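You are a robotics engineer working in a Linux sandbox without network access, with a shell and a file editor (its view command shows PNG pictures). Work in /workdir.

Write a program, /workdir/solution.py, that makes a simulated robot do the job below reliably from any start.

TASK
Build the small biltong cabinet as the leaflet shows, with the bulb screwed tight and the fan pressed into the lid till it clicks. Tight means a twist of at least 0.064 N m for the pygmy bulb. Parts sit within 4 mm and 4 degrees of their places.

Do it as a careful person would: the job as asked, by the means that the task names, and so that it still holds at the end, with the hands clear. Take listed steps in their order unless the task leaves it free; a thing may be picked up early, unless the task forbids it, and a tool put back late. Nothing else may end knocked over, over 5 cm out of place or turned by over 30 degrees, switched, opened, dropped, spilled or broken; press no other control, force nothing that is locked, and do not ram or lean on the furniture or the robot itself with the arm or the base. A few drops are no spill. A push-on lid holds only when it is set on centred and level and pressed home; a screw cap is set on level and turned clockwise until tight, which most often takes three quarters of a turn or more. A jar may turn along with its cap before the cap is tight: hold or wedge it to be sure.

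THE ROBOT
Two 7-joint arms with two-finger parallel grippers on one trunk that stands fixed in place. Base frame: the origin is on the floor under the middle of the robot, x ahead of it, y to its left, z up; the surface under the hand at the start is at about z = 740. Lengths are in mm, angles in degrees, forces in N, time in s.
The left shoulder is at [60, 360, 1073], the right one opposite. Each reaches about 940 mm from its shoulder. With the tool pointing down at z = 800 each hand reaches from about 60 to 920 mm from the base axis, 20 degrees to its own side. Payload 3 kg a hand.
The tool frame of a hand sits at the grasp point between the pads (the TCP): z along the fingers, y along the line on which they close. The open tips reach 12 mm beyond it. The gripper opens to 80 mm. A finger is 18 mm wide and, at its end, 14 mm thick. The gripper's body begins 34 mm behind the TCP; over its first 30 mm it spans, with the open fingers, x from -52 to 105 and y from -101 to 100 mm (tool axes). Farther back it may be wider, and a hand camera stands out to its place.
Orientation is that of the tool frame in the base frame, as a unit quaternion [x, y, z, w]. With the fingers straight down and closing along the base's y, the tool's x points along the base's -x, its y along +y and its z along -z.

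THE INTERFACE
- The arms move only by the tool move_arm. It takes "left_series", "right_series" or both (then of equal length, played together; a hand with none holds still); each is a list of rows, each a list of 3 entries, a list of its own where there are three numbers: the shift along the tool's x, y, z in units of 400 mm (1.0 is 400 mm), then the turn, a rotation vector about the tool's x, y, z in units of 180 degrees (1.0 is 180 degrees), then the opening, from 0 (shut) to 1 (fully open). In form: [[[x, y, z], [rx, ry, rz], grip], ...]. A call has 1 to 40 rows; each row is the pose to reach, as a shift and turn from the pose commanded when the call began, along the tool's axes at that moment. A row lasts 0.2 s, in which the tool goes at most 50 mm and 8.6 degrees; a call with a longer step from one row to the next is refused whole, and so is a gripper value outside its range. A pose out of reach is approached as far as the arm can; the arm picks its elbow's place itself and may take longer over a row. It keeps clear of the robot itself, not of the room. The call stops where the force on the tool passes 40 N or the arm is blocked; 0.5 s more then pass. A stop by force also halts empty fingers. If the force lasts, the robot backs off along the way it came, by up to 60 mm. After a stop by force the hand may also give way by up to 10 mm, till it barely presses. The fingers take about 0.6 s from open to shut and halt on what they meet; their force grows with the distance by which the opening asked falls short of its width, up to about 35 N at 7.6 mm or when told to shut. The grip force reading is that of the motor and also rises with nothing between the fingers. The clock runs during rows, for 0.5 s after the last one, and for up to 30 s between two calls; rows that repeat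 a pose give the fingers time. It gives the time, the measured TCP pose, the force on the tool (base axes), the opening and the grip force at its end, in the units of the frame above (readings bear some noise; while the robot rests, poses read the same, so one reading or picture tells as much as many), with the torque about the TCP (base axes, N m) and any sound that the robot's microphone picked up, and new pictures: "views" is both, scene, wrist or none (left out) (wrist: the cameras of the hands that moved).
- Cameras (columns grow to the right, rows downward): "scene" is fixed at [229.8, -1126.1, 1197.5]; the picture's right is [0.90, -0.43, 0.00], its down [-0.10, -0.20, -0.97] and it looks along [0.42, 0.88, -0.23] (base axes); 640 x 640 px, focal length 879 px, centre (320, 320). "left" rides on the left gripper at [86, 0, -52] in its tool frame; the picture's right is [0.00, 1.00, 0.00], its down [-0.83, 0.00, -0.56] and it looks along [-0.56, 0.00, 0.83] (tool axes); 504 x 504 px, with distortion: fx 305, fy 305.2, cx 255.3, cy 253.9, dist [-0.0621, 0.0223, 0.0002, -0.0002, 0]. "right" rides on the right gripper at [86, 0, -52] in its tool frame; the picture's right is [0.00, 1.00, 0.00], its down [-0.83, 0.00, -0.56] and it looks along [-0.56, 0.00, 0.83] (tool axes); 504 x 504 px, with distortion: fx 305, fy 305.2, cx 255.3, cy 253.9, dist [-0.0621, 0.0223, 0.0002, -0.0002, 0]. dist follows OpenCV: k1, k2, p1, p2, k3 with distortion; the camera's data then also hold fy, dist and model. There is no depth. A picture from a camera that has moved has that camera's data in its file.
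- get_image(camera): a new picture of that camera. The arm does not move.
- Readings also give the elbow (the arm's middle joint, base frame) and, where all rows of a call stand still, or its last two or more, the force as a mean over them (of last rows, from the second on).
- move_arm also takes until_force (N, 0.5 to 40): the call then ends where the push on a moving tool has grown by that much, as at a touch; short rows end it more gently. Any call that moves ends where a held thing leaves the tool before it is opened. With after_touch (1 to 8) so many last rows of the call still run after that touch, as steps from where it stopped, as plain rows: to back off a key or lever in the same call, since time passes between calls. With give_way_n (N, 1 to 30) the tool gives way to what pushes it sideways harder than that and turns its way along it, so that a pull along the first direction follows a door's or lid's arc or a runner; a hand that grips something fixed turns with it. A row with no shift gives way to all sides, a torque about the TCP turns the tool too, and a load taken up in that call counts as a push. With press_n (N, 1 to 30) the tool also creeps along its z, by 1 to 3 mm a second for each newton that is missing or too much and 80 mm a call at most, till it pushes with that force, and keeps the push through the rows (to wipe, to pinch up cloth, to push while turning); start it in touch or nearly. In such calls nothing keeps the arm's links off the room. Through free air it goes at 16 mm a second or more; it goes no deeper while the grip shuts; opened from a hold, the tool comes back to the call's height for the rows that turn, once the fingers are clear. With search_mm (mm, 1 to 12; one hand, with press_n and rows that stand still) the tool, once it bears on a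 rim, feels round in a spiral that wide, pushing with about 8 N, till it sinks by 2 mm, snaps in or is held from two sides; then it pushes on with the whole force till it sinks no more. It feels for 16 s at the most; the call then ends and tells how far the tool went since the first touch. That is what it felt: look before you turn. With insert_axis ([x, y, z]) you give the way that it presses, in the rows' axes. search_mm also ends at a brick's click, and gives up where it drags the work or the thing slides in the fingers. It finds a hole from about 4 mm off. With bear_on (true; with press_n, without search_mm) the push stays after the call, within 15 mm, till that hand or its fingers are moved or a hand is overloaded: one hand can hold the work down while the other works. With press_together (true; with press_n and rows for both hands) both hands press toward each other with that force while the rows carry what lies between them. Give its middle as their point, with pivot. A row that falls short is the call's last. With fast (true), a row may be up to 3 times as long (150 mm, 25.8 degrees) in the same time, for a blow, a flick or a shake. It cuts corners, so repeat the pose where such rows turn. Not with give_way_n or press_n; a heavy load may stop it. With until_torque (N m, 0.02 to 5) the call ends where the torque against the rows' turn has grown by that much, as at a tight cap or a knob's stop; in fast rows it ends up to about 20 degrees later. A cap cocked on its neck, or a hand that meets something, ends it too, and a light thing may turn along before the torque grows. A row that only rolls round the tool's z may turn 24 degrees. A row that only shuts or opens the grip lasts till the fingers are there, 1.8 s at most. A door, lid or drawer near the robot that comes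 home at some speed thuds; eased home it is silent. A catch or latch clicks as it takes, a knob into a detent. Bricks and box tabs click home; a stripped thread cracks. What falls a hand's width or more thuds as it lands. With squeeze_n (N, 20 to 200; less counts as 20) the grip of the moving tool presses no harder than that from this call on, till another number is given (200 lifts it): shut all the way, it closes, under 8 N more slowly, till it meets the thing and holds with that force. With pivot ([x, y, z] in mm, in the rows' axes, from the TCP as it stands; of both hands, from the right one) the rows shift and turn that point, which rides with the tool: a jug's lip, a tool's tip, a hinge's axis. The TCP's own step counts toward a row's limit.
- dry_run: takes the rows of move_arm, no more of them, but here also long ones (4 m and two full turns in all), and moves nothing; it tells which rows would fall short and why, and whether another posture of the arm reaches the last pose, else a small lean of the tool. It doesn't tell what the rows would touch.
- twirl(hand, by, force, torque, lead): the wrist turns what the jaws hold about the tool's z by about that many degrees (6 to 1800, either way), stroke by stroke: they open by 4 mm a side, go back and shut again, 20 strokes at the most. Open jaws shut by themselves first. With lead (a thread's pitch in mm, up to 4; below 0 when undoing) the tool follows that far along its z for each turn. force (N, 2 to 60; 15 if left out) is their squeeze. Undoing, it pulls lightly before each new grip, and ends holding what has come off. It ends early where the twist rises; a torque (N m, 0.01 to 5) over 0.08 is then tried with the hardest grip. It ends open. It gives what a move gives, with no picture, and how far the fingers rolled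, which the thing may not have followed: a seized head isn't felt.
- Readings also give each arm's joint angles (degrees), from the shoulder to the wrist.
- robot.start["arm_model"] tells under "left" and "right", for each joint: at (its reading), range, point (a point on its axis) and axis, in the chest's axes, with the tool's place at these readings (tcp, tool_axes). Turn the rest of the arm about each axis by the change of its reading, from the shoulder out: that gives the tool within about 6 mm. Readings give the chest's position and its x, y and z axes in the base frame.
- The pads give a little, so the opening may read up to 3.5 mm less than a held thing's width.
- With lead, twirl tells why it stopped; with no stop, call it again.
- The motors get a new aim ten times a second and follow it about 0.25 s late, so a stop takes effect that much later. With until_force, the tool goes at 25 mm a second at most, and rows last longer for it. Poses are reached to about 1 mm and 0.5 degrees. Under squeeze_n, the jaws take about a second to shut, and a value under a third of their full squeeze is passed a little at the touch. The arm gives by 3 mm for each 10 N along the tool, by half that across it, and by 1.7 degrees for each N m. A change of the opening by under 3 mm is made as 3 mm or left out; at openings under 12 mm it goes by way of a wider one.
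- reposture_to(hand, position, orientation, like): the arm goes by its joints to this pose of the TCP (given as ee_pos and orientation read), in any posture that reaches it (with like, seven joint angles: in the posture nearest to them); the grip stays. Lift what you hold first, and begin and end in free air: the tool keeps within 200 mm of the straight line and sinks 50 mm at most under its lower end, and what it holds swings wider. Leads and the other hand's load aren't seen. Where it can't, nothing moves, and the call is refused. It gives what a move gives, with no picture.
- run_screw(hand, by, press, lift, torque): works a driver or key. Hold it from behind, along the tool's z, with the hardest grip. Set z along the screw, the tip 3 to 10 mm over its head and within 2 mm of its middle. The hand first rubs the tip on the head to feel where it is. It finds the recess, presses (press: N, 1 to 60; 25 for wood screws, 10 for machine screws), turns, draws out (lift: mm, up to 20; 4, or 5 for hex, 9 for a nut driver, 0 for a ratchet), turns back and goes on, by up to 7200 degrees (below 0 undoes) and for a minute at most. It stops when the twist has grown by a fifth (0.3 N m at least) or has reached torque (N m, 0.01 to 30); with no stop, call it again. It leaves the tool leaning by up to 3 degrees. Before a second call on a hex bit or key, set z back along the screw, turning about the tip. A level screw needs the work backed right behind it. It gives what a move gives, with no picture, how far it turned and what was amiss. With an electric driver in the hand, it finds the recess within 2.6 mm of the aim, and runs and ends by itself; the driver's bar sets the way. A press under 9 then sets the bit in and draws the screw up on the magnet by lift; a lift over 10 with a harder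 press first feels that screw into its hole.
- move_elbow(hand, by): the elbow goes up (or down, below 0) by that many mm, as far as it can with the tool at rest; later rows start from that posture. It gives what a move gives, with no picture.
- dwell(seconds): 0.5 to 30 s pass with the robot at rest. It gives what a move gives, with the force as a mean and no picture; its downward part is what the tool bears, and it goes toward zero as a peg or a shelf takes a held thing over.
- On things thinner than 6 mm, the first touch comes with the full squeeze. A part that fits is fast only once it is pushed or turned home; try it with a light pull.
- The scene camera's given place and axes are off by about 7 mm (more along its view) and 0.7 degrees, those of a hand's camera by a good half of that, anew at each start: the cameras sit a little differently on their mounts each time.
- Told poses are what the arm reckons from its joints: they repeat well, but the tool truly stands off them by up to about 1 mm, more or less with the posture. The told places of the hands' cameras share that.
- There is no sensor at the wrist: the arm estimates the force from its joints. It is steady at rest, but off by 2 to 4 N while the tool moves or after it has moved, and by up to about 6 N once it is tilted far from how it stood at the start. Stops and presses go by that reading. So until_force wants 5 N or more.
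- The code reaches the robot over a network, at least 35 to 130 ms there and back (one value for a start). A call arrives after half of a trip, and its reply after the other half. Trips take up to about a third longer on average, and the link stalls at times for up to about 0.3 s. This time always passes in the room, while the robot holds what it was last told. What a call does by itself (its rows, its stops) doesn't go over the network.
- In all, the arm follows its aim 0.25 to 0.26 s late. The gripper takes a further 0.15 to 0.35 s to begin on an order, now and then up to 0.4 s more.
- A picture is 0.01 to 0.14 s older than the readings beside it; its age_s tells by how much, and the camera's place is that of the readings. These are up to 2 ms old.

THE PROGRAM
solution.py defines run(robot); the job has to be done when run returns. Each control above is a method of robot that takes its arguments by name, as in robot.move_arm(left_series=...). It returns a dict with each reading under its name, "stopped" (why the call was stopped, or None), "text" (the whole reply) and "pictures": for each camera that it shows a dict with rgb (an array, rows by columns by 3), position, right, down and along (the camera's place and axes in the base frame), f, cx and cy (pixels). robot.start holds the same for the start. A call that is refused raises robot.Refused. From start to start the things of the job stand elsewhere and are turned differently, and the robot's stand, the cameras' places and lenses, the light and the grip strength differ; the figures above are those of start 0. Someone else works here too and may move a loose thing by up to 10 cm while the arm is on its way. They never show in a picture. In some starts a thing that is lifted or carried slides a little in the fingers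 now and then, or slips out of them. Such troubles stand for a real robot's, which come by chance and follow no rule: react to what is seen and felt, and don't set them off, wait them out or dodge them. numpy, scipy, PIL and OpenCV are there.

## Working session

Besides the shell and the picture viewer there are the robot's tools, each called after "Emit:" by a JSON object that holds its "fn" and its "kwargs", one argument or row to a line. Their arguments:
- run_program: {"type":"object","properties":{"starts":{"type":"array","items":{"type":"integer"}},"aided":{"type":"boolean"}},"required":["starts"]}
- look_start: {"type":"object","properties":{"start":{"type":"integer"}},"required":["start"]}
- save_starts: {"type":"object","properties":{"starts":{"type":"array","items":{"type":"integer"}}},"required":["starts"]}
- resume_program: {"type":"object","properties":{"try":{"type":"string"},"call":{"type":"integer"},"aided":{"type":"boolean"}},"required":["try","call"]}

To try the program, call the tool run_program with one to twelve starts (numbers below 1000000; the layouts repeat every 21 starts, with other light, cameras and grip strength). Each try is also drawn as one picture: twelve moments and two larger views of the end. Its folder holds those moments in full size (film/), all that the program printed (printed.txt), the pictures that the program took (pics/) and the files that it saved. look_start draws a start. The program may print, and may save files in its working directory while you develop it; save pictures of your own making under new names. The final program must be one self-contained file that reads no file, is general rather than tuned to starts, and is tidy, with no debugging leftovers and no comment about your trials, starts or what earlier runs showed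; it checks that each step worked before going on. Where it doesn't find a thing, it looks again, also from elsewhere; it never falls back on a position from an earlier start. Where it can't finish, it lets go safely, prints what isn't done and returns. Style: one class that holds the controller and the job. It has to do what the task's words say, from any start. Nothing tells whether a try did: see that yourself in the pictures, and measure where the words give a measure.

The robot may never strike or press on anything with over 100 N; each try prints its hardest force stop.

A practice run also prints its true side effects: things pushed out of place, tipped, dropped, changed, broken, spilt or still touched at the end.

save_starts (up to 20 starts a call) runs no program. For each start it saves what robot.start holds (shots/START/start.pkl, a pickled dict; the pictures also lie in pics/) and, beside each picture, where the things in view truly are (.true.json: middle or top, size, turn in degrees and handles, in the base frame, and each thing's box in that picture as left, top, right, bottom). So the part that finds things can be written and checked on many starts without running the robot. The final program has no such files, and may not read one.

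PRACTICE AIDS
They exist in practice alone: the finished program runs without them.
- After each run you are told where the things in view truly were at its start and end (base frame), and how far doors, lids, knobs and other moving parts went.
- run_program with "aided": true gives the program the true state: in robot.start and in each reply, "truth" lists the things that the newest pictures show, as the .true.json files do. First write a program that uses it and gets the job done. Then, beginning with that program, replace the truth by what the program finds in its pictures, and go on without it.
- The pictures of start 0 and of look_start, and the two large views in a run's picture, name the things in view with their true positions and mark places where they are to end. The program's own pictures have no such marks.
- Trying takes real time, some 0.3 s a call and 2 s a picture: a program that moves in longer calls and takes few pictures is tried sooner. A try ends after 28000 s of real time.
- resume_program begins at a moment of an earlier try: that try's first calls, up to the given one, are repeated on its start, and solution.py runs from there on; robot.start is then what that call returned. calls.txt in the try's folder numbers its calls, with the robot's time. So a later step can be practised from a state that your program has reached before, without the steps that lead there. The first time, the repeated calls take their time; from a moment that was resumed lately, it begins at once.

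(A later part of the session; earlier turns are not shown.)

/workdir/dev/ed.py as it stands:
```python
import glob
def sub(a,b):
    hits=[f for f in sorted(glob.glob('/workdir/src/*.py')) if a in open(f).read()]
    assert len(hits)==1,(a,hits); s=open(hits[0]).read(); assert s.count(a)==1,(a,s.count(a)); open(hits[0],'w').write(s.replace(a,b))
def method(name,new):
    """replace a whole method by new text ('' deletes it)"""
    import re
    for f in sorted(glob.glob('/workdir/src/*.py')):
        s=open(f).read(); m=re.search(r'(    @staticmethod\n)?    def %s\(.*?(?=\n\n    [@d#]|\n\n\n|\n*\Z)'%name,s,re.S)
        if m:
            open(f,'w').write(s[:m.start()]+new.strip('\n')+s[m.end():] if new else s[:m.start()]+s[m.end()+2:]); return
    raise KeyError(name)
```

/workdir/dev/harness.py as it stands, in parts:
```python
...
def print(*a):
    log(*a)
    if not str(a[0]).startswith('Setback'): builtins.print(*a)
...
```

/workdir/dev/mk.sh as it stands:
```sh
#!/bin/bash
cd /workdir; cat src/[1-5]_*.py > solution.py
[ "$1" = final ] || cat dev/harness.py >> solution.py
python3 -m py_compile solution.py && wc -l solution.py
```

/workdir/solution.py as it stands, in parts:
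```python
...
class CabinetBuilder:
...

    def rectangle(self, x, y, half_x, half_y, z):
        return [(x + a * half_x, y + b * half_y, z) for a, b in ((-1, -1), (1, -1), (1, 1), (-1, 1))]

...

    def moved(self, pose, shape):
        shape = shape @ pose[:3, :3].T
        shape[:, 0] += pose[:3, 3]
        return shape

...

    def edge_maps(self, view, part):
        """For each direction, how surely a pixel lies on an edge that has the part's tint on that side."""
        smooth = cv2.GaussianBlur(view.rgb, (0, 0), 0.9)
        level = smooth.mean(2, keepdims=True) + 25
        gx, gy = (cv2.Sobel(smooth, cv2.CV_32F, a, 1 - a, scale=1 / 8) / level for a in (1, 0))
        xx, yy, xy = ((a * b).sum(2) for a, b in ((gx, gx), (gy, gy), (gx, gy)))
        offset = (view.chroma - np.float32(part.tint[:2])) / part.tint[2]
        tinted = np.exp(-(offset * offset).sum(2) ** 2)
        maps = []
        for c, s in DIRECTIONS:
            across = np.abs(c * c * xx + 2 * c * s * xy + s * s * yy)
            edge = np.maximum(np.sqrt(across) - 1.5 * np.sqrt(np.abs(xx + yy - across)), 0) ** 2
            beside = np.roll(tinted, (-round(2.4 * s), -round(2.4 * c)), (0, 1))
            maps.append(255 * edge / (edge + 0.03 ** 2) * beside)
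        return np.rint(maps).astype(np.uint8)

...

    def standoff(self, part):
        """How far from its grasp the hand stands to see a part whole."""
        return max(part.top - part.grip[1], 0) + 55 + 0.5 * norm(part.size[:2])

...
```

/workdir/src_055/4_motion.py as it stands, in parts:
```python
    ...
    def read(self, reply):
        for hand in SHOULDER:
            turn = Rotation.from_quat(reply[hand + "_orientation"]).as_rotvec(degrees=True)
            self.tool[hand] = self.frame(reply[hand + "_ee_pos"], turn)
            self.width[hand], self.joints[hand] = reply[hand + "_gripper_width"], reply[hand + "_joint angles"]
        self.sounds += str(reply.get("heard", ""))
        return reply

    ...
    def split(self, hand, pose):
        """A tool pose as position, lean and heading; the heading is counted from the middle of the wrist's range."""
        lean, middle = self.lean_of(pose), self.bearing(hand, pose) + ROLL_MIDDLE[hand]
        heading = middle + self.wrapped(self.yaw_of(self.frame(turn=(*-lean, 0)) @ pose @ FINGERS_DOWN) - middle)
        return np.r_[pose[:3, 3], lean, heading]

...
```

```bash
cd /workdir/dev; cat > e23.py <<'EOF'
from ed import *
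for name,args in (('rectangle','x, y, half_x, half_y, z'),('moved','pose, shape'),('edge_maps','view, part'),('standoff','part')):
    sub(f'    def {name}(self, {args}):',f'    @staticmethod\n    def {name}({args}):')
EOF
python3 e23.py; ./mk.sh final; python3 smoke.py q 0 2>&1 | tail -2; cd ..; rm -r src_055; cp -r src src_055; md5sum solution.py; grep -c harness solution.py
```

```text
1752 solution.py
The cabinet is built.
0 397 3326 84 over 2 roll 138 7s base:l-9/0/c0 fan:r29/0/c0 shield:r205/42/c27 rod:r90/0/c76 rod:r90/0/c73 lid:r195/21/c11 fan:r20/0/c0
c2f7a9586742fb2665c9124d050075d3  solution.py
0
```

Emit:
{"fn": "run_program", "kwargs": {
  "starts": [20,164,165,166,168,169,170,171,172,173,174,175]
}}

```text
start 20: the program ran to its end; ended at 1092 s after 512 calls; force stops 0; side effects: none; picture: runs/056_start20/film.png
truly, at the start (base frame, mm): cabinet base middle [752.0, 206.0, 768.0], turned -90.0 degrees; grooved post middle [738.0, 417.0, 843.0], turned -90.0 degrees; grooved post middle [738.0, 353.0, 843.0], turned -90.0 degrees; grooved post middle [802.0, 417.0, 843.0], turned -90.0 degrees; grooved post middle [802.0, 353.0, 843.0], turned -90.0 degrees; clear wide panel middle [810.0, 555.0, 832.0], turned -90.0 degrees; notched end panel middle [690.0, 555.0, 832.0], turned -90.0 degrees; clear wide panel middle [870.0, 555.0, 832.0], turned -90.0 degrees; notched end panel middle [750.0, 555.0, 832.0], turned -90.0 degrees; hanging rod middle [660.0, -150.0, 764.0], turned -90.0 degrees; hanging rod middle [694.0, -150.0, 764.0], turned -90.0 degrees; hanging rod middle [730.0, -150.0, 764.0], turned -90.0 degrees; slotted drip shield middle [876.0, 24.0, 778.0], turned -88.0 degrees; cabinet lid middle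 [852.0, -144.0, 756.0], turned -92.0 degrees; pygmy bulb middle [670.0, 15.0, 771.0], turned -90.0 degrees; blue fan middle [769.0, 21.0, 756.0], turned -109.0 degrees
truly, at the end (base frame, mm): cabinet base middle [598.0, 160.0, 768.0], turned -91.0 degrees; grooved post middle [657.0, 74.0, 848.0], turned -91.0 degrees; grooved post middle [537.0, 75.0, 847.0], turned -91.0 degrees; grooved post middle [539.0, 245.0, 848.0], turned -91.0 degrees; grooved post middle [659.0, 244.0, 847.0], turned -91.0 degrees; clear wide panel middle [538.0, 161.0, 859.0], turned 89.0 degrees; notched end panel middle [596.0, 75.0, 859.0], turned 179.0 degrees; clear wide panel middle [658.0, 160.0, 859.0], turned 89.0 degrees; notched end panel middle [598.0, 245.0, 859.0], turned 180.0 degrees; hanging rod middle [628.0, 158.0, 928.0], turned -90.0 degrees; hanging rod middle [597.0, 159.0, 928.0], turned -91.0 degrees; hanging rod middle [566.0, 161.0, 928.0], turned -90.0 degrees; slotted drip shield middle [597.0, 160.0, 813.0], turned -39.0 degrees; cabinet lid middle [596.0, 159.0, 953.0], turned -91.0 degrees; blue fan middle [596.0, 159.0, 970.0], turned -92.0 degrees
The cabinet is built.

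start 164: the program ran to its end; ended at 1118 s after 526 calls; force stops 0; side effects: none; picture: runs/056_start164/film.png
truly, at the start (base frame, mm): cabinet base middle [804.0, 187.0, 768.0], turned -106.0 degrees; grooved post middle [738.0, 417.0, 843.0], turned -90.0 degrees; grooved post middle [738.0, 353.0, 843.0], turned -90.0 degrees; grooved post middle [802.0, 417.0, 843.0], turned -90.0 degrees; grooved post middle [802.0, 353.0, 843.0], turned -90.0 degrees; clear wide panel middle [810.0, 555.0, 832.0], turned -90.0 degrees; notched end panel middle [690.0, 555.0, 832.0], turned -90.0 degrees; clear wide panel middle [870.0, 555.0, 832.0], turned -90.0 degrees; notched end panel middle [750.0, 555.0, 832.0], turned -90.0 degrees; hanging rod middle [660.0, -150.0, 764.0], turned -90.0 degrees; hanging rod middle [694.0, -150.0, 764.0], turned -90.0 degrees; hanging rod middle [730.0, -150.0, 764.0], turned -90.0 degrees; slotted drip shield middle [877.0, -25.0, 778.0], turned -94.0 degrees; cabinet lid middle [853.0, -198.0, 756.0], turned -96.0 degrees; pygmy bulb middle [670.0, 15.0, 771.0], turned -90.0 degrees; blue fan middle [753.0, 11.0, 756.0], turned -120.0 degrees
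truly, at the end (base frame, mm): cabinet base middle [598.0, 160.0, 768.0], turned -91.0 degrees; grooved post middle [656.0, 74.0, 847.0], turned -91.0 degrees; grooved post middle [537.0, 75.0, 847.0], turned -91.0 degrees; grooved post middle [539.0, 246.0, 847.0], turned -91.0 degrees; grooved post middle [659.0, 244.0, 847.0], turned -91.0 degrees; clear wide panel middle [537.0, 160.0, 859.0], turned 89.0 degrees; notched end panel middle [597.0, 75.0, 859.0], turned 179.0 degrees; clear wide panel middle [658.0, 159.0, 859.0], turned 89.0 degrees; notched end panel middle [598.0, 245.0, 859.0], turned 180.0 degrees; hanging rod middle [628.0, 159.0, 928.0], turned -90.0 degrees; hanging rod middle [597.0, 160.0, 928.0], turned -91.0 degrees; hanging rod middle [566.0, 159.0, 928.0], turned -91.0 degrees; slotted drip shield middle [597.0, 160.0, 813.0], turned -105.0 degrees; cabinet lid middle [597.0, 160.0, 953.0], turned -91.0 degrees; blue fan middle [597.0, 160.0, 970.0], turned -100.0 degrees; clear lamp glass middle [650.0, 810.0, 785.0], turned -90.0 degrees
The cabinet is built.

start 165: the program ran to its end; ended at 1148 s after 544 calls; force stops 0; side effects: none; picture: runs/056_start165/film.png
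truly, at the start (base frame, mm): cabinet base middle [794.0, 185.0, 768.0], turned -106.0 degrees; grooved post middle [738.0, 417.0, 843.0], turned -90.0 degrees; grooved post middle [738.0, 353.0, 843.0], turned -90.0 degrees; grooved post middle [802.0, 417.0, 843.0], turned -90.0 degrees; grooved post middle [802.0, 353.0, 843.0], turned -90.0 degrees; clear wide panel middle [810.0, 555.0, 832.0], turned -90.0 degrees; notched end panel middle [690.0, 555.0, 832.0], turned -90.0 degrees; clear wide panel middle [870.0, 555.0, 832.0], turned -90.0 degrees; notched end panel middle [750.0, 555.0, 832.0], turned -90.0 degrees; hanging rod middle [660.0, -150.0, 764.0], turned -90.0 degrees; hanging rod middle [694.0, -150.0, 764.0], turned -90.0 degrees; hanging rod middle [730.0, -150.0, 764.0], turned -90.0 degrees; slotted drip shield middle [837.0, -25.0, 778.0], turned -106.0 degrees; cabinet lid middle [846.0, -191.0, 756.0], turned -88.0 degrees; pygmy bulb middle [670.0, 15.0, 771.0], turned -90.0 degrees; blue fan middle [759.0, 13.0, 756.0], turned -103.0 degrees
truly, at the end (base frame, mm): cabinet base middle [599.0, 161.0, 768.0], turned -91.0 degrees; grooved post middle [658.0, 75.0, 847.0], turned -91.0 degrees; grooved post middle [538.0, 77.0, 847.0], turned -91.0 degrees; grooved post middle [660.0, 246.0, 847.0], turned -91.0 degrees; grooved post middle [540.0, 247.0, 847.0], turned -1.0 degrees; clear wide panel middle [538.0, 163.0, 859.0], turned 89.0 degrees; notched end panel middle [597.0, 76.0, 859.0], turned 179.0 degrees; clear wide panel middle [659.0, 161.0, 859.0], turned 89.0 degrees; notched end panel middle [599.0, 246.0, 859.0], turned 179.0 degrees; hanging rod middle [628.0, 161.0, 928.0], turned -91.0 degrees; hanging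 rod middle [598.0, 161.0, 928.0], turned -91.0 degrees; hanging rod middle [567.0, 162.0, 928.0], turned -91.0 degrees; slotted drip shield middle [599.0, 161.0, 813.0], turned -86.0 degrees; cabinet lid middle [598.0, 162.0, 953.0], turned -91.0 degrees
The cabinet is built.

start 166: the program ran to its end; ended at 1114 s after 533 calls; force stops 0; side effects: none; picture: runs/056_start166/film.png
truly, at the start (base frame, mm): cabinet base middle [773.0, 202.0, 768.0], turned -99.0 degrees; grooved post middle [738.0, 417.0, 843.0], turned -90.0 degrees; grooved post middle [738.0, 353.0, 843.0], turned -90.0 degrees; grooved post middle [802.0, 417.0, 843.0], turned -90.0 degrees; grooved post middle [802.0, 353.0, 843.0], turned -90.0 degrees; clear wide panel middle [810.0, 555.0, 832.0], turned -90.0 degrees; notched end panel middle [690.0, 555.0, 832.0], turned -90.0 degrees; clear wide panel middle [870.0, 555.0, 832.0], turned -90.0 degrees; notched end panel middle [750.0, 555.0, 832.0], turned -90.0 degrees; hanging rod middle [660.0, -150.0, 764.0], turned -90.0 degrees; hanging rod middle [694.0, -150.0, 764.0], turned -90.0 degrees; hanging rod middle [730.0, -150.0, 764.0], turned -90.0 degrees; slotted drip shield middle [867.0, 39.0, 778.0], turned -94.0 degrees; cabinet lid middle [843.0, -142.0, 756.0], turned -91.0 degrees; pygmy bulb middle [670.0, 15.0, 771.0], turned -90.0 degrees; blue fan middle [735.0, 11.0, 756.0], turned -111.0 degrees
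truly, at the end (base frame, mm): cabinet base middle [599.0, 160.0, 768.0], turned -90.0 degrees; grooved post middle [658.0, 75.0, 847.0], turned -91.0 degrees; grooved post middle [538.0, 76.0, 847.0], turned -90.0 degrees; grooved post middle [659.0, 245.0, 847.0], turned -90.0 degrees; grooved post middle [539.0, 246.0, 847.0], turned -91.0 degrees; clear wide panel middle [538.0, 161.0, 859.0], turned 90.0 degrees; notched end panel middle [597.0, 75.0, 859.0], turned 180.0 degrees; clear wide panel middle [659.0, 159.0, 859.0], turned 90.0 degrees; notched end panel middle [598.0, 245.0, 859.0], turned 180.0 degrees; hanging rod middle [628.0, 159.0, 928.0], turned -90.0 degrees; hanging rod middle [597.0, 161.0, 928.0], turned -90.0 degrees; hanging rod middle [566.0, 160.0, 928.0], turned -90.0 degrees; slotted drip shield middle [598.0, 160.0, 813.0], turned -44.0 degrees; cabinet lid middle [598.0, 160.0, 953.0], turned -90.0 degrees; blue fan middle [598.0, 160.0, 970.0], turned -41.0 degrees; clear lamp glass middle [650.0, 810.0, 785.0], turned -90.0 degrees
The cabinet is built.

start 168: the program ran to its end; ended at 1610 s after 723 calls; force stops 0; side effects: none; picture: runs/056_start168/film.png
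truly, at the start (base frame, mm): cabinet base middle [822.0, 193.0, 768.0], turned -79.0 degrees; grooved post middle [738.0, 417.0, 843.0], turned -90.0 degrees; grooved post middle [738.0, 353.0, 843.0], turned -90.0 degrees; grooved post middle [802.0, 417.0, 843.0], turned -90.0 degrees; grooved post middle [802.0, 353.0, 843.0], turned -90.0 degrees; clear wide panel middle [810.0, 555.0, 832.0], turned -90.0 degrees; notched end panel middle [690.0, 555.0, 832.0], turned -90.0 degrees; clear wide panel middle [870.0, 555.0, 832.0], turned -90.0 degrees; notched end panel middle [750.0, 555.0, 832.0], turned -90.0 degrees; hanging rod middle [660.0, -150.0, 764.0], turned -90.0 degrees; hanging rod middle [694.0, -150.0, 764.0], turned -90.0 degrees; hanging rod middle [730.0, -150.0, 764.0], turned -90.0 degrees; slotted drip shield middle [867.0, 5.0, 778.0], turned -105.0 degrees; cabinet lid middle [883.0, -187.0, 756.0], turned -95.0 degrees; pygmy bulb middle [670.0, 15.0, 771.0], turned -90.0 degrees; blue fan middle [746.0, -2.0, 756.0], turned -81.0 degrees
truly, at the end (base frame, mm): cabinet base middle [598.0, 160.0, 768.0], turned -92.0 degrees; grooved post middle [656.0, 73.0, 847.0], turned -93.0 degrees; grooved post middle [535.0, 77.0, 847.0], turned -91.0 degrees; grooved post middle [661.0, 243.0, 847.0], turned -92.0 degrees; grooved post middle [541.0, 247.0, 847.0], turned -92.0 degrees; clear wide panel middle [538.0, 163.0, 859.0], turned 88.0 degrees; notched end panel middle [595.0, 75.0, 859.0], turned -2.0 degrees; clear wide panel middle [659.0, 159.0, 859.0], turned 88.0 degrees; notched end panel middle [601.0, 245.0, 859.0], turned 179.0 degrees; hanging rod middle [629.0, 158.0, 928.0], turned -92.0 degrees; hanging rod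 middle [597.0, 160.0, 928.0], turned -92.0 degrees; hanging rod middle [567.0, 161.0, 928.0], turned -92.0 degrees; slotted drip shield middle [598.0, 160.0, 813.0], turned -117.0 degrees; cabinet lid middle [598.0, 160.0, 953.0], turned -92.0 degrees; blue fan middle [598.0, 160.0, 970.0], turned -68.0 degrees; clear lamp glass middle [650.0, 810.0, 785.0], turned -90.0 degrees
Setback: the end panel slipped out of the fingers.
The cabinet is built.

start 169: the program ran to its end; ended at 1087 s after 512 calls; force stops 0; side effects: none; picture: runs/056_start169/film.png
truly, at the start (base frame, mm): cabinet base middle [742.0, 207.0, 768.0], turned -97.0 degrees; grooved post middle [738.0, 417.0, 843.0], turned -90.0 degrees; grooved post middle [738.0, 353.0, 843.0], turned -90.0 degrees; grooved post middle [802.0, 417.0, 843.0], turned -90.0 degrees; grooved post middle [802.0, 353.0, 843.0], turned -90.0 degrees; clear wide panel middle [810.0, 555.0, 832.0], turned -90.0 degrees; notched end panel middle [690.0, 555.0, 832.0], turned -90.0 degrees; clear wide panel middle [870.0, 555.0, 832.0], turned -90.0 degrees; notched end panel middle [750.0, 555.0, 832.0], turned -90.0 degrees; hanging rod middle [660.0, -150.0, 764.0], turned -90.0 degrees; hanging rod middle [694.0, -150.0, 764.0], turned -90.0 degrees; hanging rod middle [730.0, -150.0, 764.0], turned -90.0 degrees; slotted drip shield middle [891.0, 120.0, 778.0], turned -118.0 degrees; cabinet lid middle [848.0, -145.0, 756.0], turned -94.0 degrees; pygmy bulb middle [670.0, 15.0, 771.0], turned -90.0 degrees; blue fan middle [746.0, 22.0, 756.0], turned -65.0 degrees
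truly, at the end (base frame, mm): cabinet base middle [598.0, 158.0, 768.0], turned -91.0 degrees; grooved post middle [657.0, 73.0, 848.0], turned -91.0 degrees; grooved post middle [537.0, 74.0, 847.0], turned -90.0 degrees; grooved post middle [658.0, 243.0, 848.0], turned -91.0 degrees; grooved post middle [538.0, 244.0, 847.0], turned -91.0 degrees; clear wide panel middle [537.0, 159.0, 859.0], turned 89.0 degrees; notched end panel middle [596.0, 74.0, 859.0], turned 180.0 degrees; clear wide panel middle [658.0, 159.0, 859.0], turned 89.0 degrees; notched end panel middle [598.0, 244.0, 859.0], turned 180.0 degrees; hanging rod middle [629.0, 159.0, 928.0], turned -91.0 degrees; hanging rod middle [597.0, 159.0, 928.0], turned -91.0 degrees; hanging rod middle [566.0, 160.0, 928.0], turned -90.0 degrees; slotted drip shield middle [598.0, 159.0, 813.0], turned -68.0 degrees; cabinet lid middle [597.0, 158.0, 953.0], turned -91.0 degrees; blue fan middle [597.0, 158.0, 970.0], turned -56.0 degrees; clear lamp glass middle [650.0, 810.0, 785.0], turned -90.0 degrees
The cabinet is built.

start 170: the program ran to its end; ended at 1302 s after 590 calls; force stops 0; side effects: none; picture: runs/056_start170/film.png
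truly, at the start (base frame, mm): cabinet base middle [754.0, 204.0, 768.0], turned -95.0 degrees; grooved post middle [738.0, 417.0, 843.0], turned -90.0 degrees; grooved post middle [738.0, 353.0, 843.0], turned -90.0 degrees; grooved post middle [802.0, 417.0, 843.0], turned -90.0 degrees; grooved post middle [802.0, 353.0, 843.0], turned -90.0 degrees; clear wide panel middle [810.0, 555.0, 832.0], turned -90.0 degrees; notched end panel middle [690.0, 555.0, 832.0], turned -90.0 degrees; clear wide panel middle [870.0, 555.0, 832.0], turned -90.0 degrees; notched end panel middle [750.0, 555.0, 832.0], turned -90.0 degrees; hanging rod middle [660.0, -150.0, 764.0], turned -90.0 degrees; hanging rod middle [694.0, -150.0, 764.0], turned -90.0 degrees; hanging rod middle [730.0, -150.0, 764.0], turned -90.0 degrees; slotted drip shield middle [854.0, 9.0, 778.0], turned -85.0 degrees; cabinet lid middle [857.0, -169.0, 756.0], turned -88.0 degrees; pygmy bulb middle [670.0, 15.0, 771.0], turned -90.0 degrees; blue fan middle [772.0, 42.0, 756.0], turned -82.0 degrees
truly, at the end (base frame, mm): cabinet base middle [600.0, 161.0, 768.0], turned -90.0 degrees; grooved post middle [661.0, 77.0, 847.0], turned -91.0 degrees; grooved post middle [540.0, 76.0, 847.0], turned -89.0 degrees; grooved post middle [659.0, 247.0, 847.0], turned -89.0 degrees; grooved post middle [539.0, 245.0, 847.0], turned -90.0 degrees; clear wide panel middle [539.0, 161.0, 859.0], turned 90.0 degrees; notched end panel middle [600.0, 76.0, 859.0], turned -180.0 degrees; clear wide panel middle [660.0, 163.0, 859.0], turned 91.0 degrees; notched end panel middle [599.0, 246.0, 859.0], turned -179.0 degrees; hanging rod middle [630.0, 161.0, 928.0], turned -90.0 degrees; hanging rod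 middle [599.0, 161.0, 928.0], turned -90.0 degrees; hanging rod middle [567.0, 161.0, 928.0], turned -90.0 degrees; slotted drip shield middle [600.0, 162.0, 813.0], turned -54.0 degrees; cabinet lid middle [599.0, 162.0, 953.0], turned -90.0 degrees; blue fan middle [599.0, 162.0, 970.0], turned 158.0 degrees
The cabinet is built.

start 171: the program ran to its end; ended at 1187 s after 553 calls; force stops 0; side effects: none; picture: runs/056_start171/film.png
truly, at the start (base frame, mm): cabinet base middle [787.0, 185.0, 768.0], turned -101.0 degrees; grooved post middle [738.0, 417.0, 843.0], turned -90.0 degrees; grooved post middle [738.0, 353.0, 843.0], turned -90.0 degrees; grooved post middle [802.0, 417.0, 843.0], turned -90.0 degrees; grooved post middle [802.0, 353.0, 843.0], turned -90.0 degrees; clear wide panel middle [810.0, 555.0, 832.0], turned -90.0 degrees; notched end panel middle [690.0, 555.0, 832.0], turned -90.0 degrees; clear wide panel middle [870.0, 555.0, 832.0], turned -90.0 degrees; notched end panel middle [750.0, 555.0, 832.0], turned -90.0 degrees; hanging rod middle [660.0, -150.0, 764.0], turned -90.0 degrees; hanging rod middle [694.0, -150.0, 764.0], turned -90.0 degrees; hanging rod middle [730.0, -150.0, 764.0], turned -90.0 degrees; slotted drip shield middle [837.0, 5.0, 778.0], turned -95.0 degrees; cabinet lid middle [854.0, -158.0, 756.0], turned -88.0 degrees; pygmy bulb middle [670.0, 15.0, 771.0], turned -90.0 degrees; blue fan middle [741.0, 17.0, 756.0], turned -95.0 degrees
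truly, at the end (base frame, mm): cabinet base middle [598.0, 160.0, 768.0], turned -92.0 degrees; grooved post middle [655.0, 73.0, 847.0], turned -92.0 degrees; grooved post middle [535.0, 78.0, 847.0], turned -92.0 degrees; grooved post middle [542.0, 248.0, 847.0], turned -93.0 degrees; grooved post middle [662.0, 243.0, 847.0], turned -92.0 degrees; clear wide panel middle [538.0, 163.0, 859.0], turned 88.0 degrees; notched end panel middle [594.0, 75.0, 859.0], turned 178.0 degrees; clear wide panel middle [659.0, 157.0, 859.0], turned 88.0 degrees; notched end panel middle [601.0, 246.0, 859.0], turned 178.0 degrees; hanging rod middle [629.0, 159.0, 928.0], turned -92.0 degrees; hanging rod middle [598.0, 160.0, 928.0], turned -92.0 degrees; hanging rod middle [566.0, 161.0, 928.0], turned -92.0 degrees; slotted drip shield middle [598.0, 160.0, 813.0], turned -88.0 degrees; cabinet lid middle [597.0, 159.0, 953.0], turned -93.0 degrees; blue fan middle [597.0, 159.0, 970.0], turned -48.0 degrees; clear lamp glass middle [650.0, 810.0, 785.0], turned -90.0 degrees
The cabinet is built.

start 172: the program ran to its end; ended at 1404 s after 652 calls; force stops 0; side effects: none; picture: runs/056_start172/film.png
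truly, at the start (base frame, mm): cabinet base middle [764.0, 183.0, 768.0], turned -87.0 degrees; grooved post middle [738.0, 417.0, 843.0], turned -90.0 degrees; grooved post middle [738.0, 353.0, 843.0], turned -90.0 degrees; grooved post middle [802.0, 417.0, 843.0], turned -90.0 degrees; grooved post middle [802.0, 353.0, 843.0], turned -90.0 degrees; clear wide panel middle [810.0, 555.0, 832.0], turned -90.0 degrees; notched end panel middle [690.0, 555.0, 832.0], turned -90.0 degrees; clear wide panel middle [870.0, 555.0, 832.0], turned -90.0 degrees; notched end panel middle [750.0, 555.0, 832.0], turned -90.0 degrees; hanging rod middle [660.0, -150.0, 764.0], turned -90.0 degrees; hanging rod middle [694.0, -150.0, 764.0], turned -90.0 degrees; hanging rod middle [730.0, -150.0, 764.0], turned -90.0 degrees; slotted drip shield middle [885.0, 15.0, 778.0], turned -86.0 degrees; cabinet lid middle [856.0, -172.0, 756.0], turned -87.0 degrees; pygmy bulb middle [670.0, 15.0, 771.0], turned -90.0 degrees; blue fan middle [737.0, 28.0, 756.0], turned -88.0 degrees
truly, at the end (base frame, mm): cabinet base middle [598.0, 159.0, 768.0], turned -90.0 degrees; grooved post middle [657.0, 74.0, 847.0], turned -90.0 degrees; grooved post middle [537.0, 75.0, 847.0], turned 90.0 degrees; grooved post middle [539.0, 245.0, 847.0], turned -90.0 degrees; grooved post middle [658.0, 244.0, 847.0], turned -90.0 degrees; clear wide panel middle [538.0, 160.0, 859.0], turned 90.0 degrees; notched end panel middle [597.0, 74.0, 859.0], turned 179.0 degrees; clear wide panel middle [658.0, 158.0, 859.0], turned 90.0 degrees; notched end panel middle [598.0, 244.0, 859.0], turned 180.0 degrees; hanging rod middle [629.0, 157.0, 928.0], turned -91.0 degrees; hanging rod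 middle [597.0, 159.0, 928.0], turned -91.0 degrees; hanging rod middle [566.0, 159.0, 928.0], turned -91.0 degrees; slotted drip shield middle [598.0, 159.0, 813.0], turned -27.0 degrees; cabinet lid middle [598.0, 159.0, 953.0], turned -91.0 degrees; blue fan middle [598.0, 159.0, 970.0], turned -78.0 degrees; clear lamp glass middle [650.0, 810.0, 785.0], turned -90.0 degrees
Setback: the post slipped out of the fingers.
The cabinet is built.

start 173: the program ran to its end; ended at 1095 s after 517 calls; force stops 0; side effects: none; picture: runs/056_start173/film.png
truly, at the start (base frame, mm): cabinet base middle [821.0, 187.0, 768.0], turned -102.0 degrees; grooved post middle [738.0, 417.0, 843.0], turned -90.0 degrees; grooved post middle [738.0, 353.0, 843.0], turned -90.0 degrees; grooved post middle [802.0, 417.0, 843.0], turned -90.0 degrees; grooved post middle [802.0, 353.0, 843.0], turned -90.0 degrees; clear wide panel middle [810.0, 555.0, 832.0], turned -90.0 degrees; notched end panel middle [690.0, 555.0, 832.0], turned -90.0 degrees; clear wide panel middle [870.0, 555.0, 832.0], turned -90.0 degrees; notched end panel middle [750.0, 555.0, 832.0], turned -90.0 degrees; hanging rod middle [660.0, -150.0, 764.0], turned -90.0 degrees; hanging rod middle [694.0, -150.0, 764.0], turned -90.0 degrees; hanging rod middle [730.0, -150.0, 764.0], turned -90.0 degrees; slotted drip shield middle [844.0, 19.0, 778.0], turned -84.0 degrees; cabinet lid middle [863.0, -152.0, 756.0], turned -77.0 degrees; pygmy bulb middle [670.0, 15.0, 771.0], turned -90.0 degrees; blue fan middle [747.0, 11.0, 756.0], turned -83.0 degrees
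truly, at the end (base frame, mm): cabinet base middle [602.0, 160.0, 768.0], turned -91.0 degrees; grooved post middle [542.0, 75.0, 847.0], turned -90.0 degrees; grooved post middle [662.0, 74.0, 847.0], turned -91.0 degrees; grooved post middle [543.0, 246.0, 847.0], turned -91.0 degrees; grooved post middle [663.0, 244.0, 847.0], turned -90.0 degrees; clear wide panel middle [542.0, 161.0, 859.0], turned 90.0 degrees; notched end panel middle [601.0, 74.0, 859.0], turned 179.0 degrees; clear wide panel middle [663.0, 159.0, 859.0], turned 89.0 degrees; notched end panel middle [603.0, 245.0, 859.0], turned 179.0 degrees; hanging rod middle [633.0, 160.0, 928.0], turned -90.0 degrees; hanging rod middle [603.0, 160.0, 928.0], turned -91.0 degrees; hanging rod middle [571.0, 160.0, 928.0], turned -90.0 degrees; slotted drip shield middle [602.0, 159.0, 813.0], turned -74.0 degrees; cabinet lid middle [601.0, 159.0, 953.0], turned -91.0 degrees; blue fan middle [601.0, 159.0, 970.0], turned -53.0 degrees
The cabinet is built.

start 174: the program ran to its end; ended at 1116 s after 529 calls; force stops 0; side effects: none; picture: runs/056_start174/film.png
truly, at the start (base frame, mm): cabinet base middle [794.0, 180.0, 768.0], turned -97.0 degrees; grooved post middle [738.0, 417.0, 843.0], turned -90.0 degrees; grooved post middle [738.0, 353.0, 843.0], turned -90.0 degrees; grooved post middle [802.0, 417.0, 843.0], turned -90.0 degrees; grooved post middle [802.0, 353.0, 843.0], turned -90.0 degrees; clear wide panel middle [810.0, 555.0, 832.0], turned -90.0 degrees; notched end panel middle [690.0, 555.0, 832.0], turned -90.0 degrees; clear wide panel middle [870.0, 555.0, 832.0], turned -90.0 degrees; notched end panel middle [750.0, 555.0, 832.0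], turned -90.0 degrees; hanging rod middle [660.0, -150.0, 764.0], turned -90.0 degrees; hanging rod middle [694.0, -150.0, 764.0], turned -90.0 degrees; hanging rod middle [730.0, -150.0, 764.0], turned -90.0 degrees; slotted drip shield middle [873.0, -29.0, 778.0], turned -75.0 degrees; cabinet lid middle [856.0, -198.0, 756.0], turned -92.0 degrees; pygmy bulb middle [670.0, 15.0, 771.0], turned -90.0 degrees; blue fan middle [789.0, -23.0, 756.0], turned -102.0 degrees
truly, at the end (base frame, mm): cabinet base middle [599.0, 159.0, 768.0], turned -90.0 degrees; grooved post middle [658.0, 74.0, 848.0], turned -90.0 degrees; grooved post middle [538.0, 75.0, 848.0], turned -90.0 degrees; grooved post middle [659.0, 244.0, 848.0], turned -90.0 degrees; grooved post middle [539.0, 245.0, 847.0], turned -91.0 degrees; clear wide panel middle [538.0, 159.0, 859.0], turned 90.0 degrees; notched end panel middle [598.0, 74.0, 859.0], turned 180.0 degrees; clear wide panel middle [658.0, 160.0, 859.0], turned 90.0 degrees; notched end panel middle [599.0, 245.0, 859.0], turned -180.0 degrees; hanging rod middle [630.0, 160.0, 928.0], turned -90.0 degrees; hanging rod middle [599.0, 160.0, 928.0], turned -90.0 degrees; hanging rod middle [567.0, 161.0, 928.0], turned -90.0 degrees; slotted drip shield middle [599.0, 159.0, 813.0], turned -85.0 degrees; cabinet lid middle [597.0, 159.0, 953.0], turned -90.0 degrees; blue fan middle [597.0, 159.0, 970.0], turned -63.0 degrees; clear lamp glass middle [650.0, 810.0, 785.0], turned -90.0 degrees
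The cabinet is built.

start 175: the program ran to its end; ended at 1222 s after 562 calls; force stops 0; side effects: none; picture: runs/056_start175/film.png
truly, at the start (base frame, mm): cabinet base middle [812.0, 190.0, 768.0], turned -77.0 degrees; grooved post middle [738.0, 417.0, 843.0], turned -90.0 degrees; grooved post middle [738.0, 353.0, 843.0], turned -90.0 degrees; grooved post middle [802.0, 417.0, 843.0], turned -90.0 degrees; grooved post middle [802.0, 353.0, 843.0], turned -90.0 degrees; clear wide panel middle [810.0, 555.0, 832.0], turned -90.0 degrees; notched end panel middle [690.0, 555.0, 832.0], turned -90.0 degrees; clear wide panel middle [870.0, 555.0, 832.0], turned -90.0 degrees; notched end panel middle [750.0, 555.0, 832.0], turned -90.0 degrees; hanging rod middle [660.0, -150.0, 764.0], turned -90.0 degrees; hanging rod middle [694.0, -150.0, 764.0], turned -90.0 degrees; hanging rod middle [730.0, -150.0, 764.0], turned -90.0 degrees; slotted drip shield middle [860.0, -17.0, 778.0], turned -98.0 degrees; cabinet lid middle [876.0, -179.0, 756.0], turned -90.0 degrees; pygmy bulb middle [670.0, 15.0, 771.0], turned -90.0 degrees; blue fan middle [645.0, 109.0, 756.0], turned -68.0 degrees
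truly, at the end (base frame, mm): cabinet base middle [597.0, 160.0, 768.0], turned -89.0 degrees; grooved post middle [658.0, 75.0, 847.0], turned -89.0 degrees; grooved post middle [538.0, 74.0, 848.0], turned -89.0 degrees; grooved post middle [655.0, 245.0, 847.0], turned -89.0 degrees; grooved post middle [536.0, 244.0, 847.0], turned -89.0 degrees; clear wide panel middle [537.0, 158.0, 859.0], turned 91.0 degrees; notched end panel middle [597.0, 74.0, 859.0], turned -179.0 degrees; clear wide panel middle [657.0, 160.0, 859.0], turned 91.0 degrees; notched end panel middle [595.0, 244.0, 859.0], turned -179.0 degrees; hanging rod middle [627.0, 159.0, 928.0], turned -89.0 degrees; hanging rod middle [596.0, 160.0, 928.0], turned -89.0 degrees; hanging rod middle [565.0, 160.0, 928.0], turned -89.0 degrees; slotted drip shield middle [597.0, 159.0, 813.0], turned -98.0 degrees; cabinet lid middle [596.0, 161.0, 953.0], turned -89.0 degrees; blue fan middle [596.0, 161.0, 970.0], turned -68.0 degrees; clear lamp glass middle [650.0, 810.0, 785.0], turned -90.0 degrees
The cabinet is built.
```

```bash
cd /workdir; ls runs/056_start165 | head; head -c 600 runs/056_start165/calls.txt; echo; grep -n -i -E "twirl" runs/056_start165/calls.txt | cut -c1-400 | head -5; grep -n -i -E "snap|click|thud|crack" runs/056_start*/calls.txt | cut -c1-200 | head -30; ls runs/056_start165/film
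```

```text
calls.txt
film
film.png
pics
printed.txt
solution.py
1 2.8 s move_arm
2 4.2 s move_arm
3 5.5 s move_arm
4 8.7 s move_arm
5 8.7 s get_image
6 10.8 s move_arm
7 10.9 s get_image
8 12.8 s move_arm
9 14.2 s move_arm
10 14.2 s get_image
11 15.6 s move_arm
12 19.0 s move_arm
13 22.4 s move_arm
14 23.7 s move_arm
15 23.8 s get_image
16 25.6 s move_arm
17 25.7 s get_image
18 57.0 s move_arm
19 60.0 s move_arm
20 63.8 s move_arm
21 65.2 s move_arm
22 66.9 s move_arm
23 67.0 s get_image
24 71.9 s move_arm
25 73.6 s move_arm
26 73.7 s get_image
27 75.2 s move_arm
28 76.8 s move_arm
29 78.2 s move_arm
30 79.7 s move_arm
31 81.0 s move_arm
32 84.6 s move_arm
95:95 231.0 s twirl
96:96 269.1 s twirl
97:97 281.5 s twirl
00_0s.png
01_26s.png
02_91s.png
03_122s.png
04_152s.png
05_284s.png
06_353s.png
07_491s.png
08_611s.png
09_753s.png
10_1036s.png
11_1148s.png
```

View /workdir/runs/056_start165/film.png

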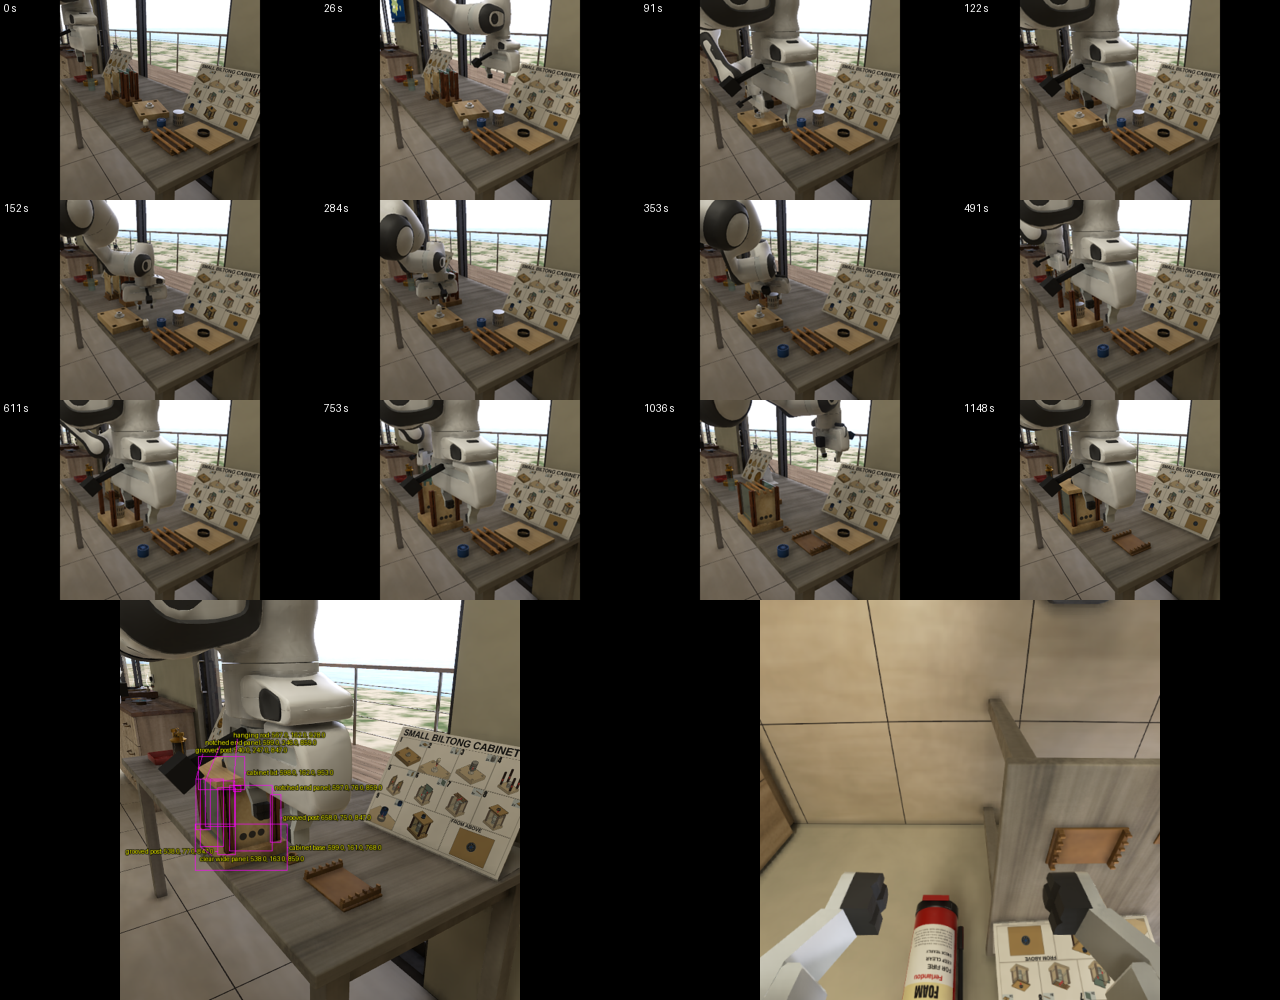

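View /workdir/runs/056_start20/film.png

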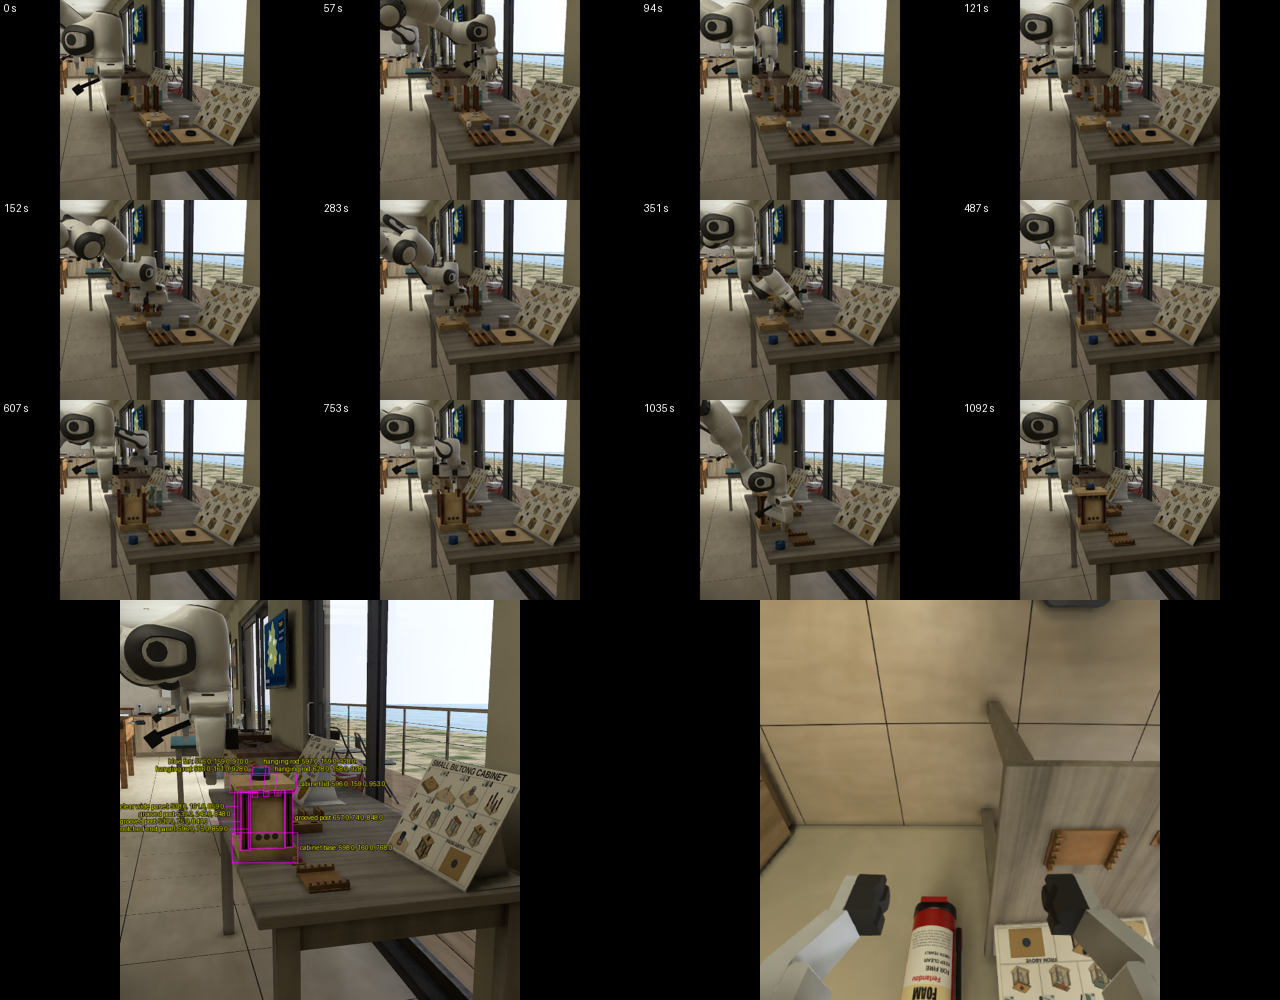

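```bash
cd /workdir; ls runs/056_start165/pics | tail -4; python3 - <<'EOF'
import glob,cv2,numpy as np,re
S=[20,164,165,166,168,169,170,171,172,173,174,175]; A=[];Bm=[]
for s in S:
    d=f'runs/056_start{s}'; P=sorted(glob.glob(d+'/pics/*.png'))
    calls=[l.split() for l in open(d+'/calls.txt')]
    tw=[i for i,c in enumerate(calls) if c[-1]=='twirl']
    k=sum(c[-1]=='get_image' for c in calls[:tw[-1]])
    H=[p for p in P if not p.split('/')[-1].startswith('000')]
    print(s,'twirls',len(tw),'pics',len(H),sum(c[-1]=='get_image' for c in calls),open(d+'/printed.txt').read().strip().replace('\n',' | '))
    for L,p in((A,H[-1]),(Bm,H[k])):
        im=cv2.resize(cv2.imread(p),(250,250),interpolation=cv2.INTER_AREA); cv2.putText(im,str(s),(4,16),0,0.55,(0,255,255),2); L.append(im)
I=A+Bm; cv2.imwrite('/tmp/m.png',np.vstack([np.hstack(I[i:i+6]) for i in range(0,24,6)]))
EOF
```

```text
579_right.json
579_right.png
590_right.json
590_right.png
20 twirls 3 pics 86 86 The cabinet is built.
164 twirls 3 pics 87 87 The cabinet is built.
165 twirls 3 pics 93 93 The cabinet is built.
166 twirls 3 pics 88 88 The cabinet is built.
168 twirls 3 pics 123 123 Setback: the end panel slipped out of the fingers. | The cabinet is built.
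169 twirls 3 pics 85 85 The cabinet is built.
170 twirls 3 pics 99 99 The cabinet is built.
171 twirls 3 pics 93 93 The cabinet is built.
172 twirls 3 pics 105 105 Setback: the post slipped out of the fingers. | The cabinet is built.
173 twirls 3 pics 84 84 The cabinet is built.
174 twirls 3 pics 88 88 The cabinet is built.
175 twirls 3 pics 98 98 The cabinet is built.
```

View /tmp/m.png

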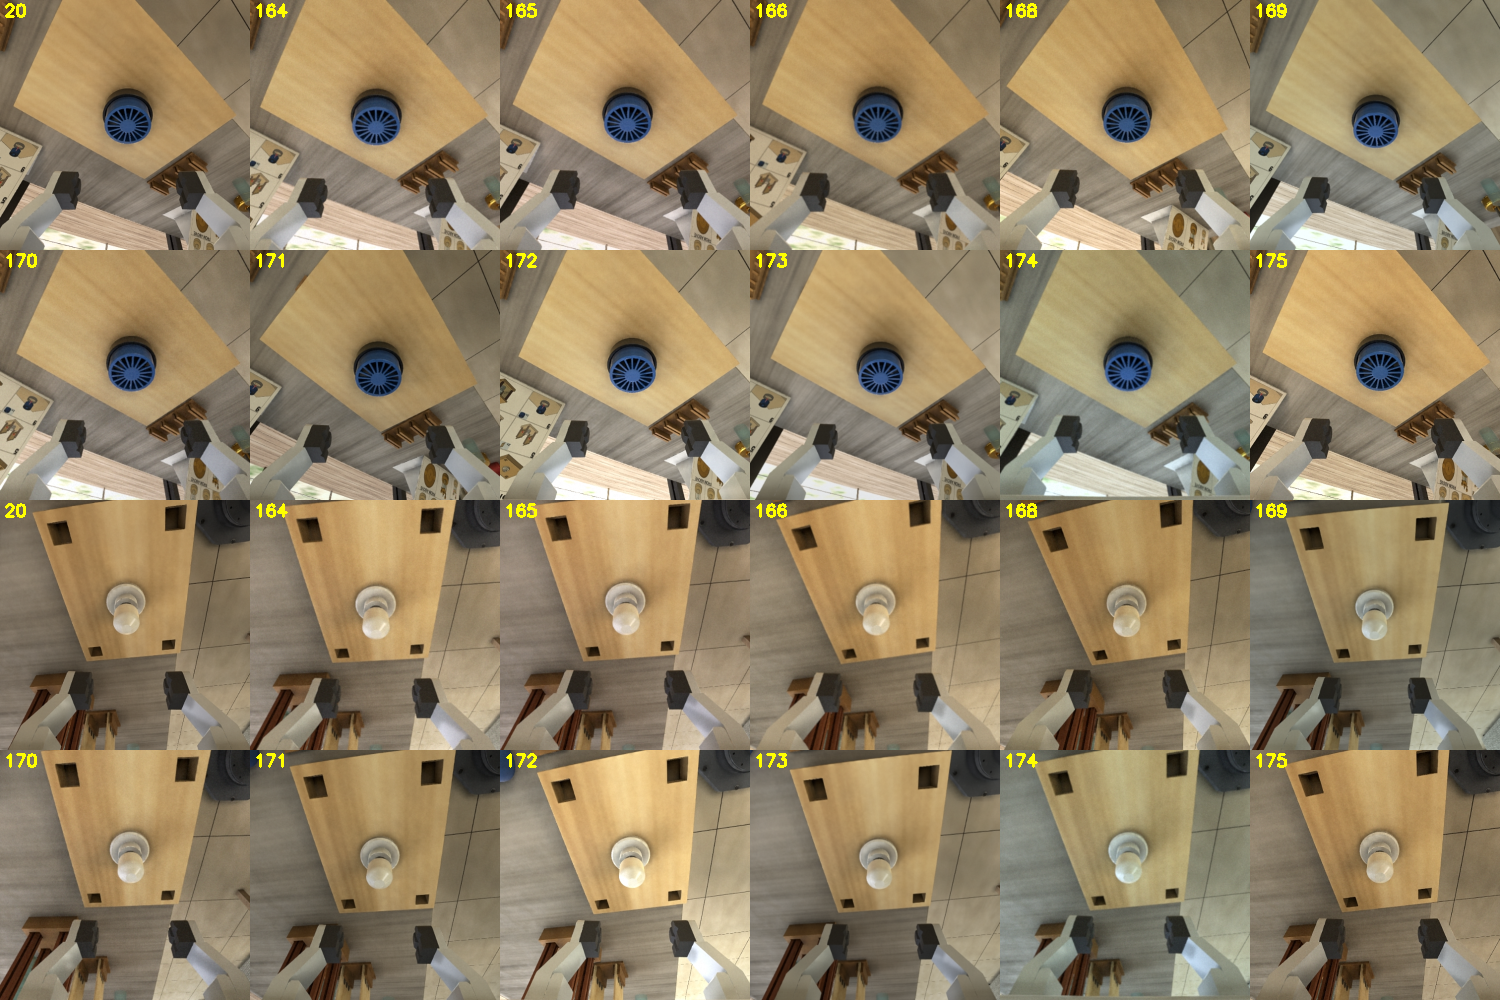

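```bash
cd /workdir; md5sum solution.py runs/056_start20/solution.py runs/056_start175/solution.py; python3 -m py_compile solution.py && echo compiles; grep -n -E "^(import|from|class|def) " solution.py
```

```text
c2f7a9586742fb2665c9124d050075d3  solution.py
c2f7a9586742fb2665c9124d050075d3  runs/056_start20/solution.py
c2f7a9586742fb2665c9124d050075d3  runs/056_start175/solution.py
compiles
6:from itertools import combinations, groupby, islice, product, takewhile
7:from types import SimpleNamespace
9:import cv2
10:import numpy as np
11:from numpy.linalg import inv, norm
12:from scipy.ndimage import map_coordinates
13:from scipy.spatial.transform import Rotation
120:class CabinetBuilder:
1751:def run(robot):
```

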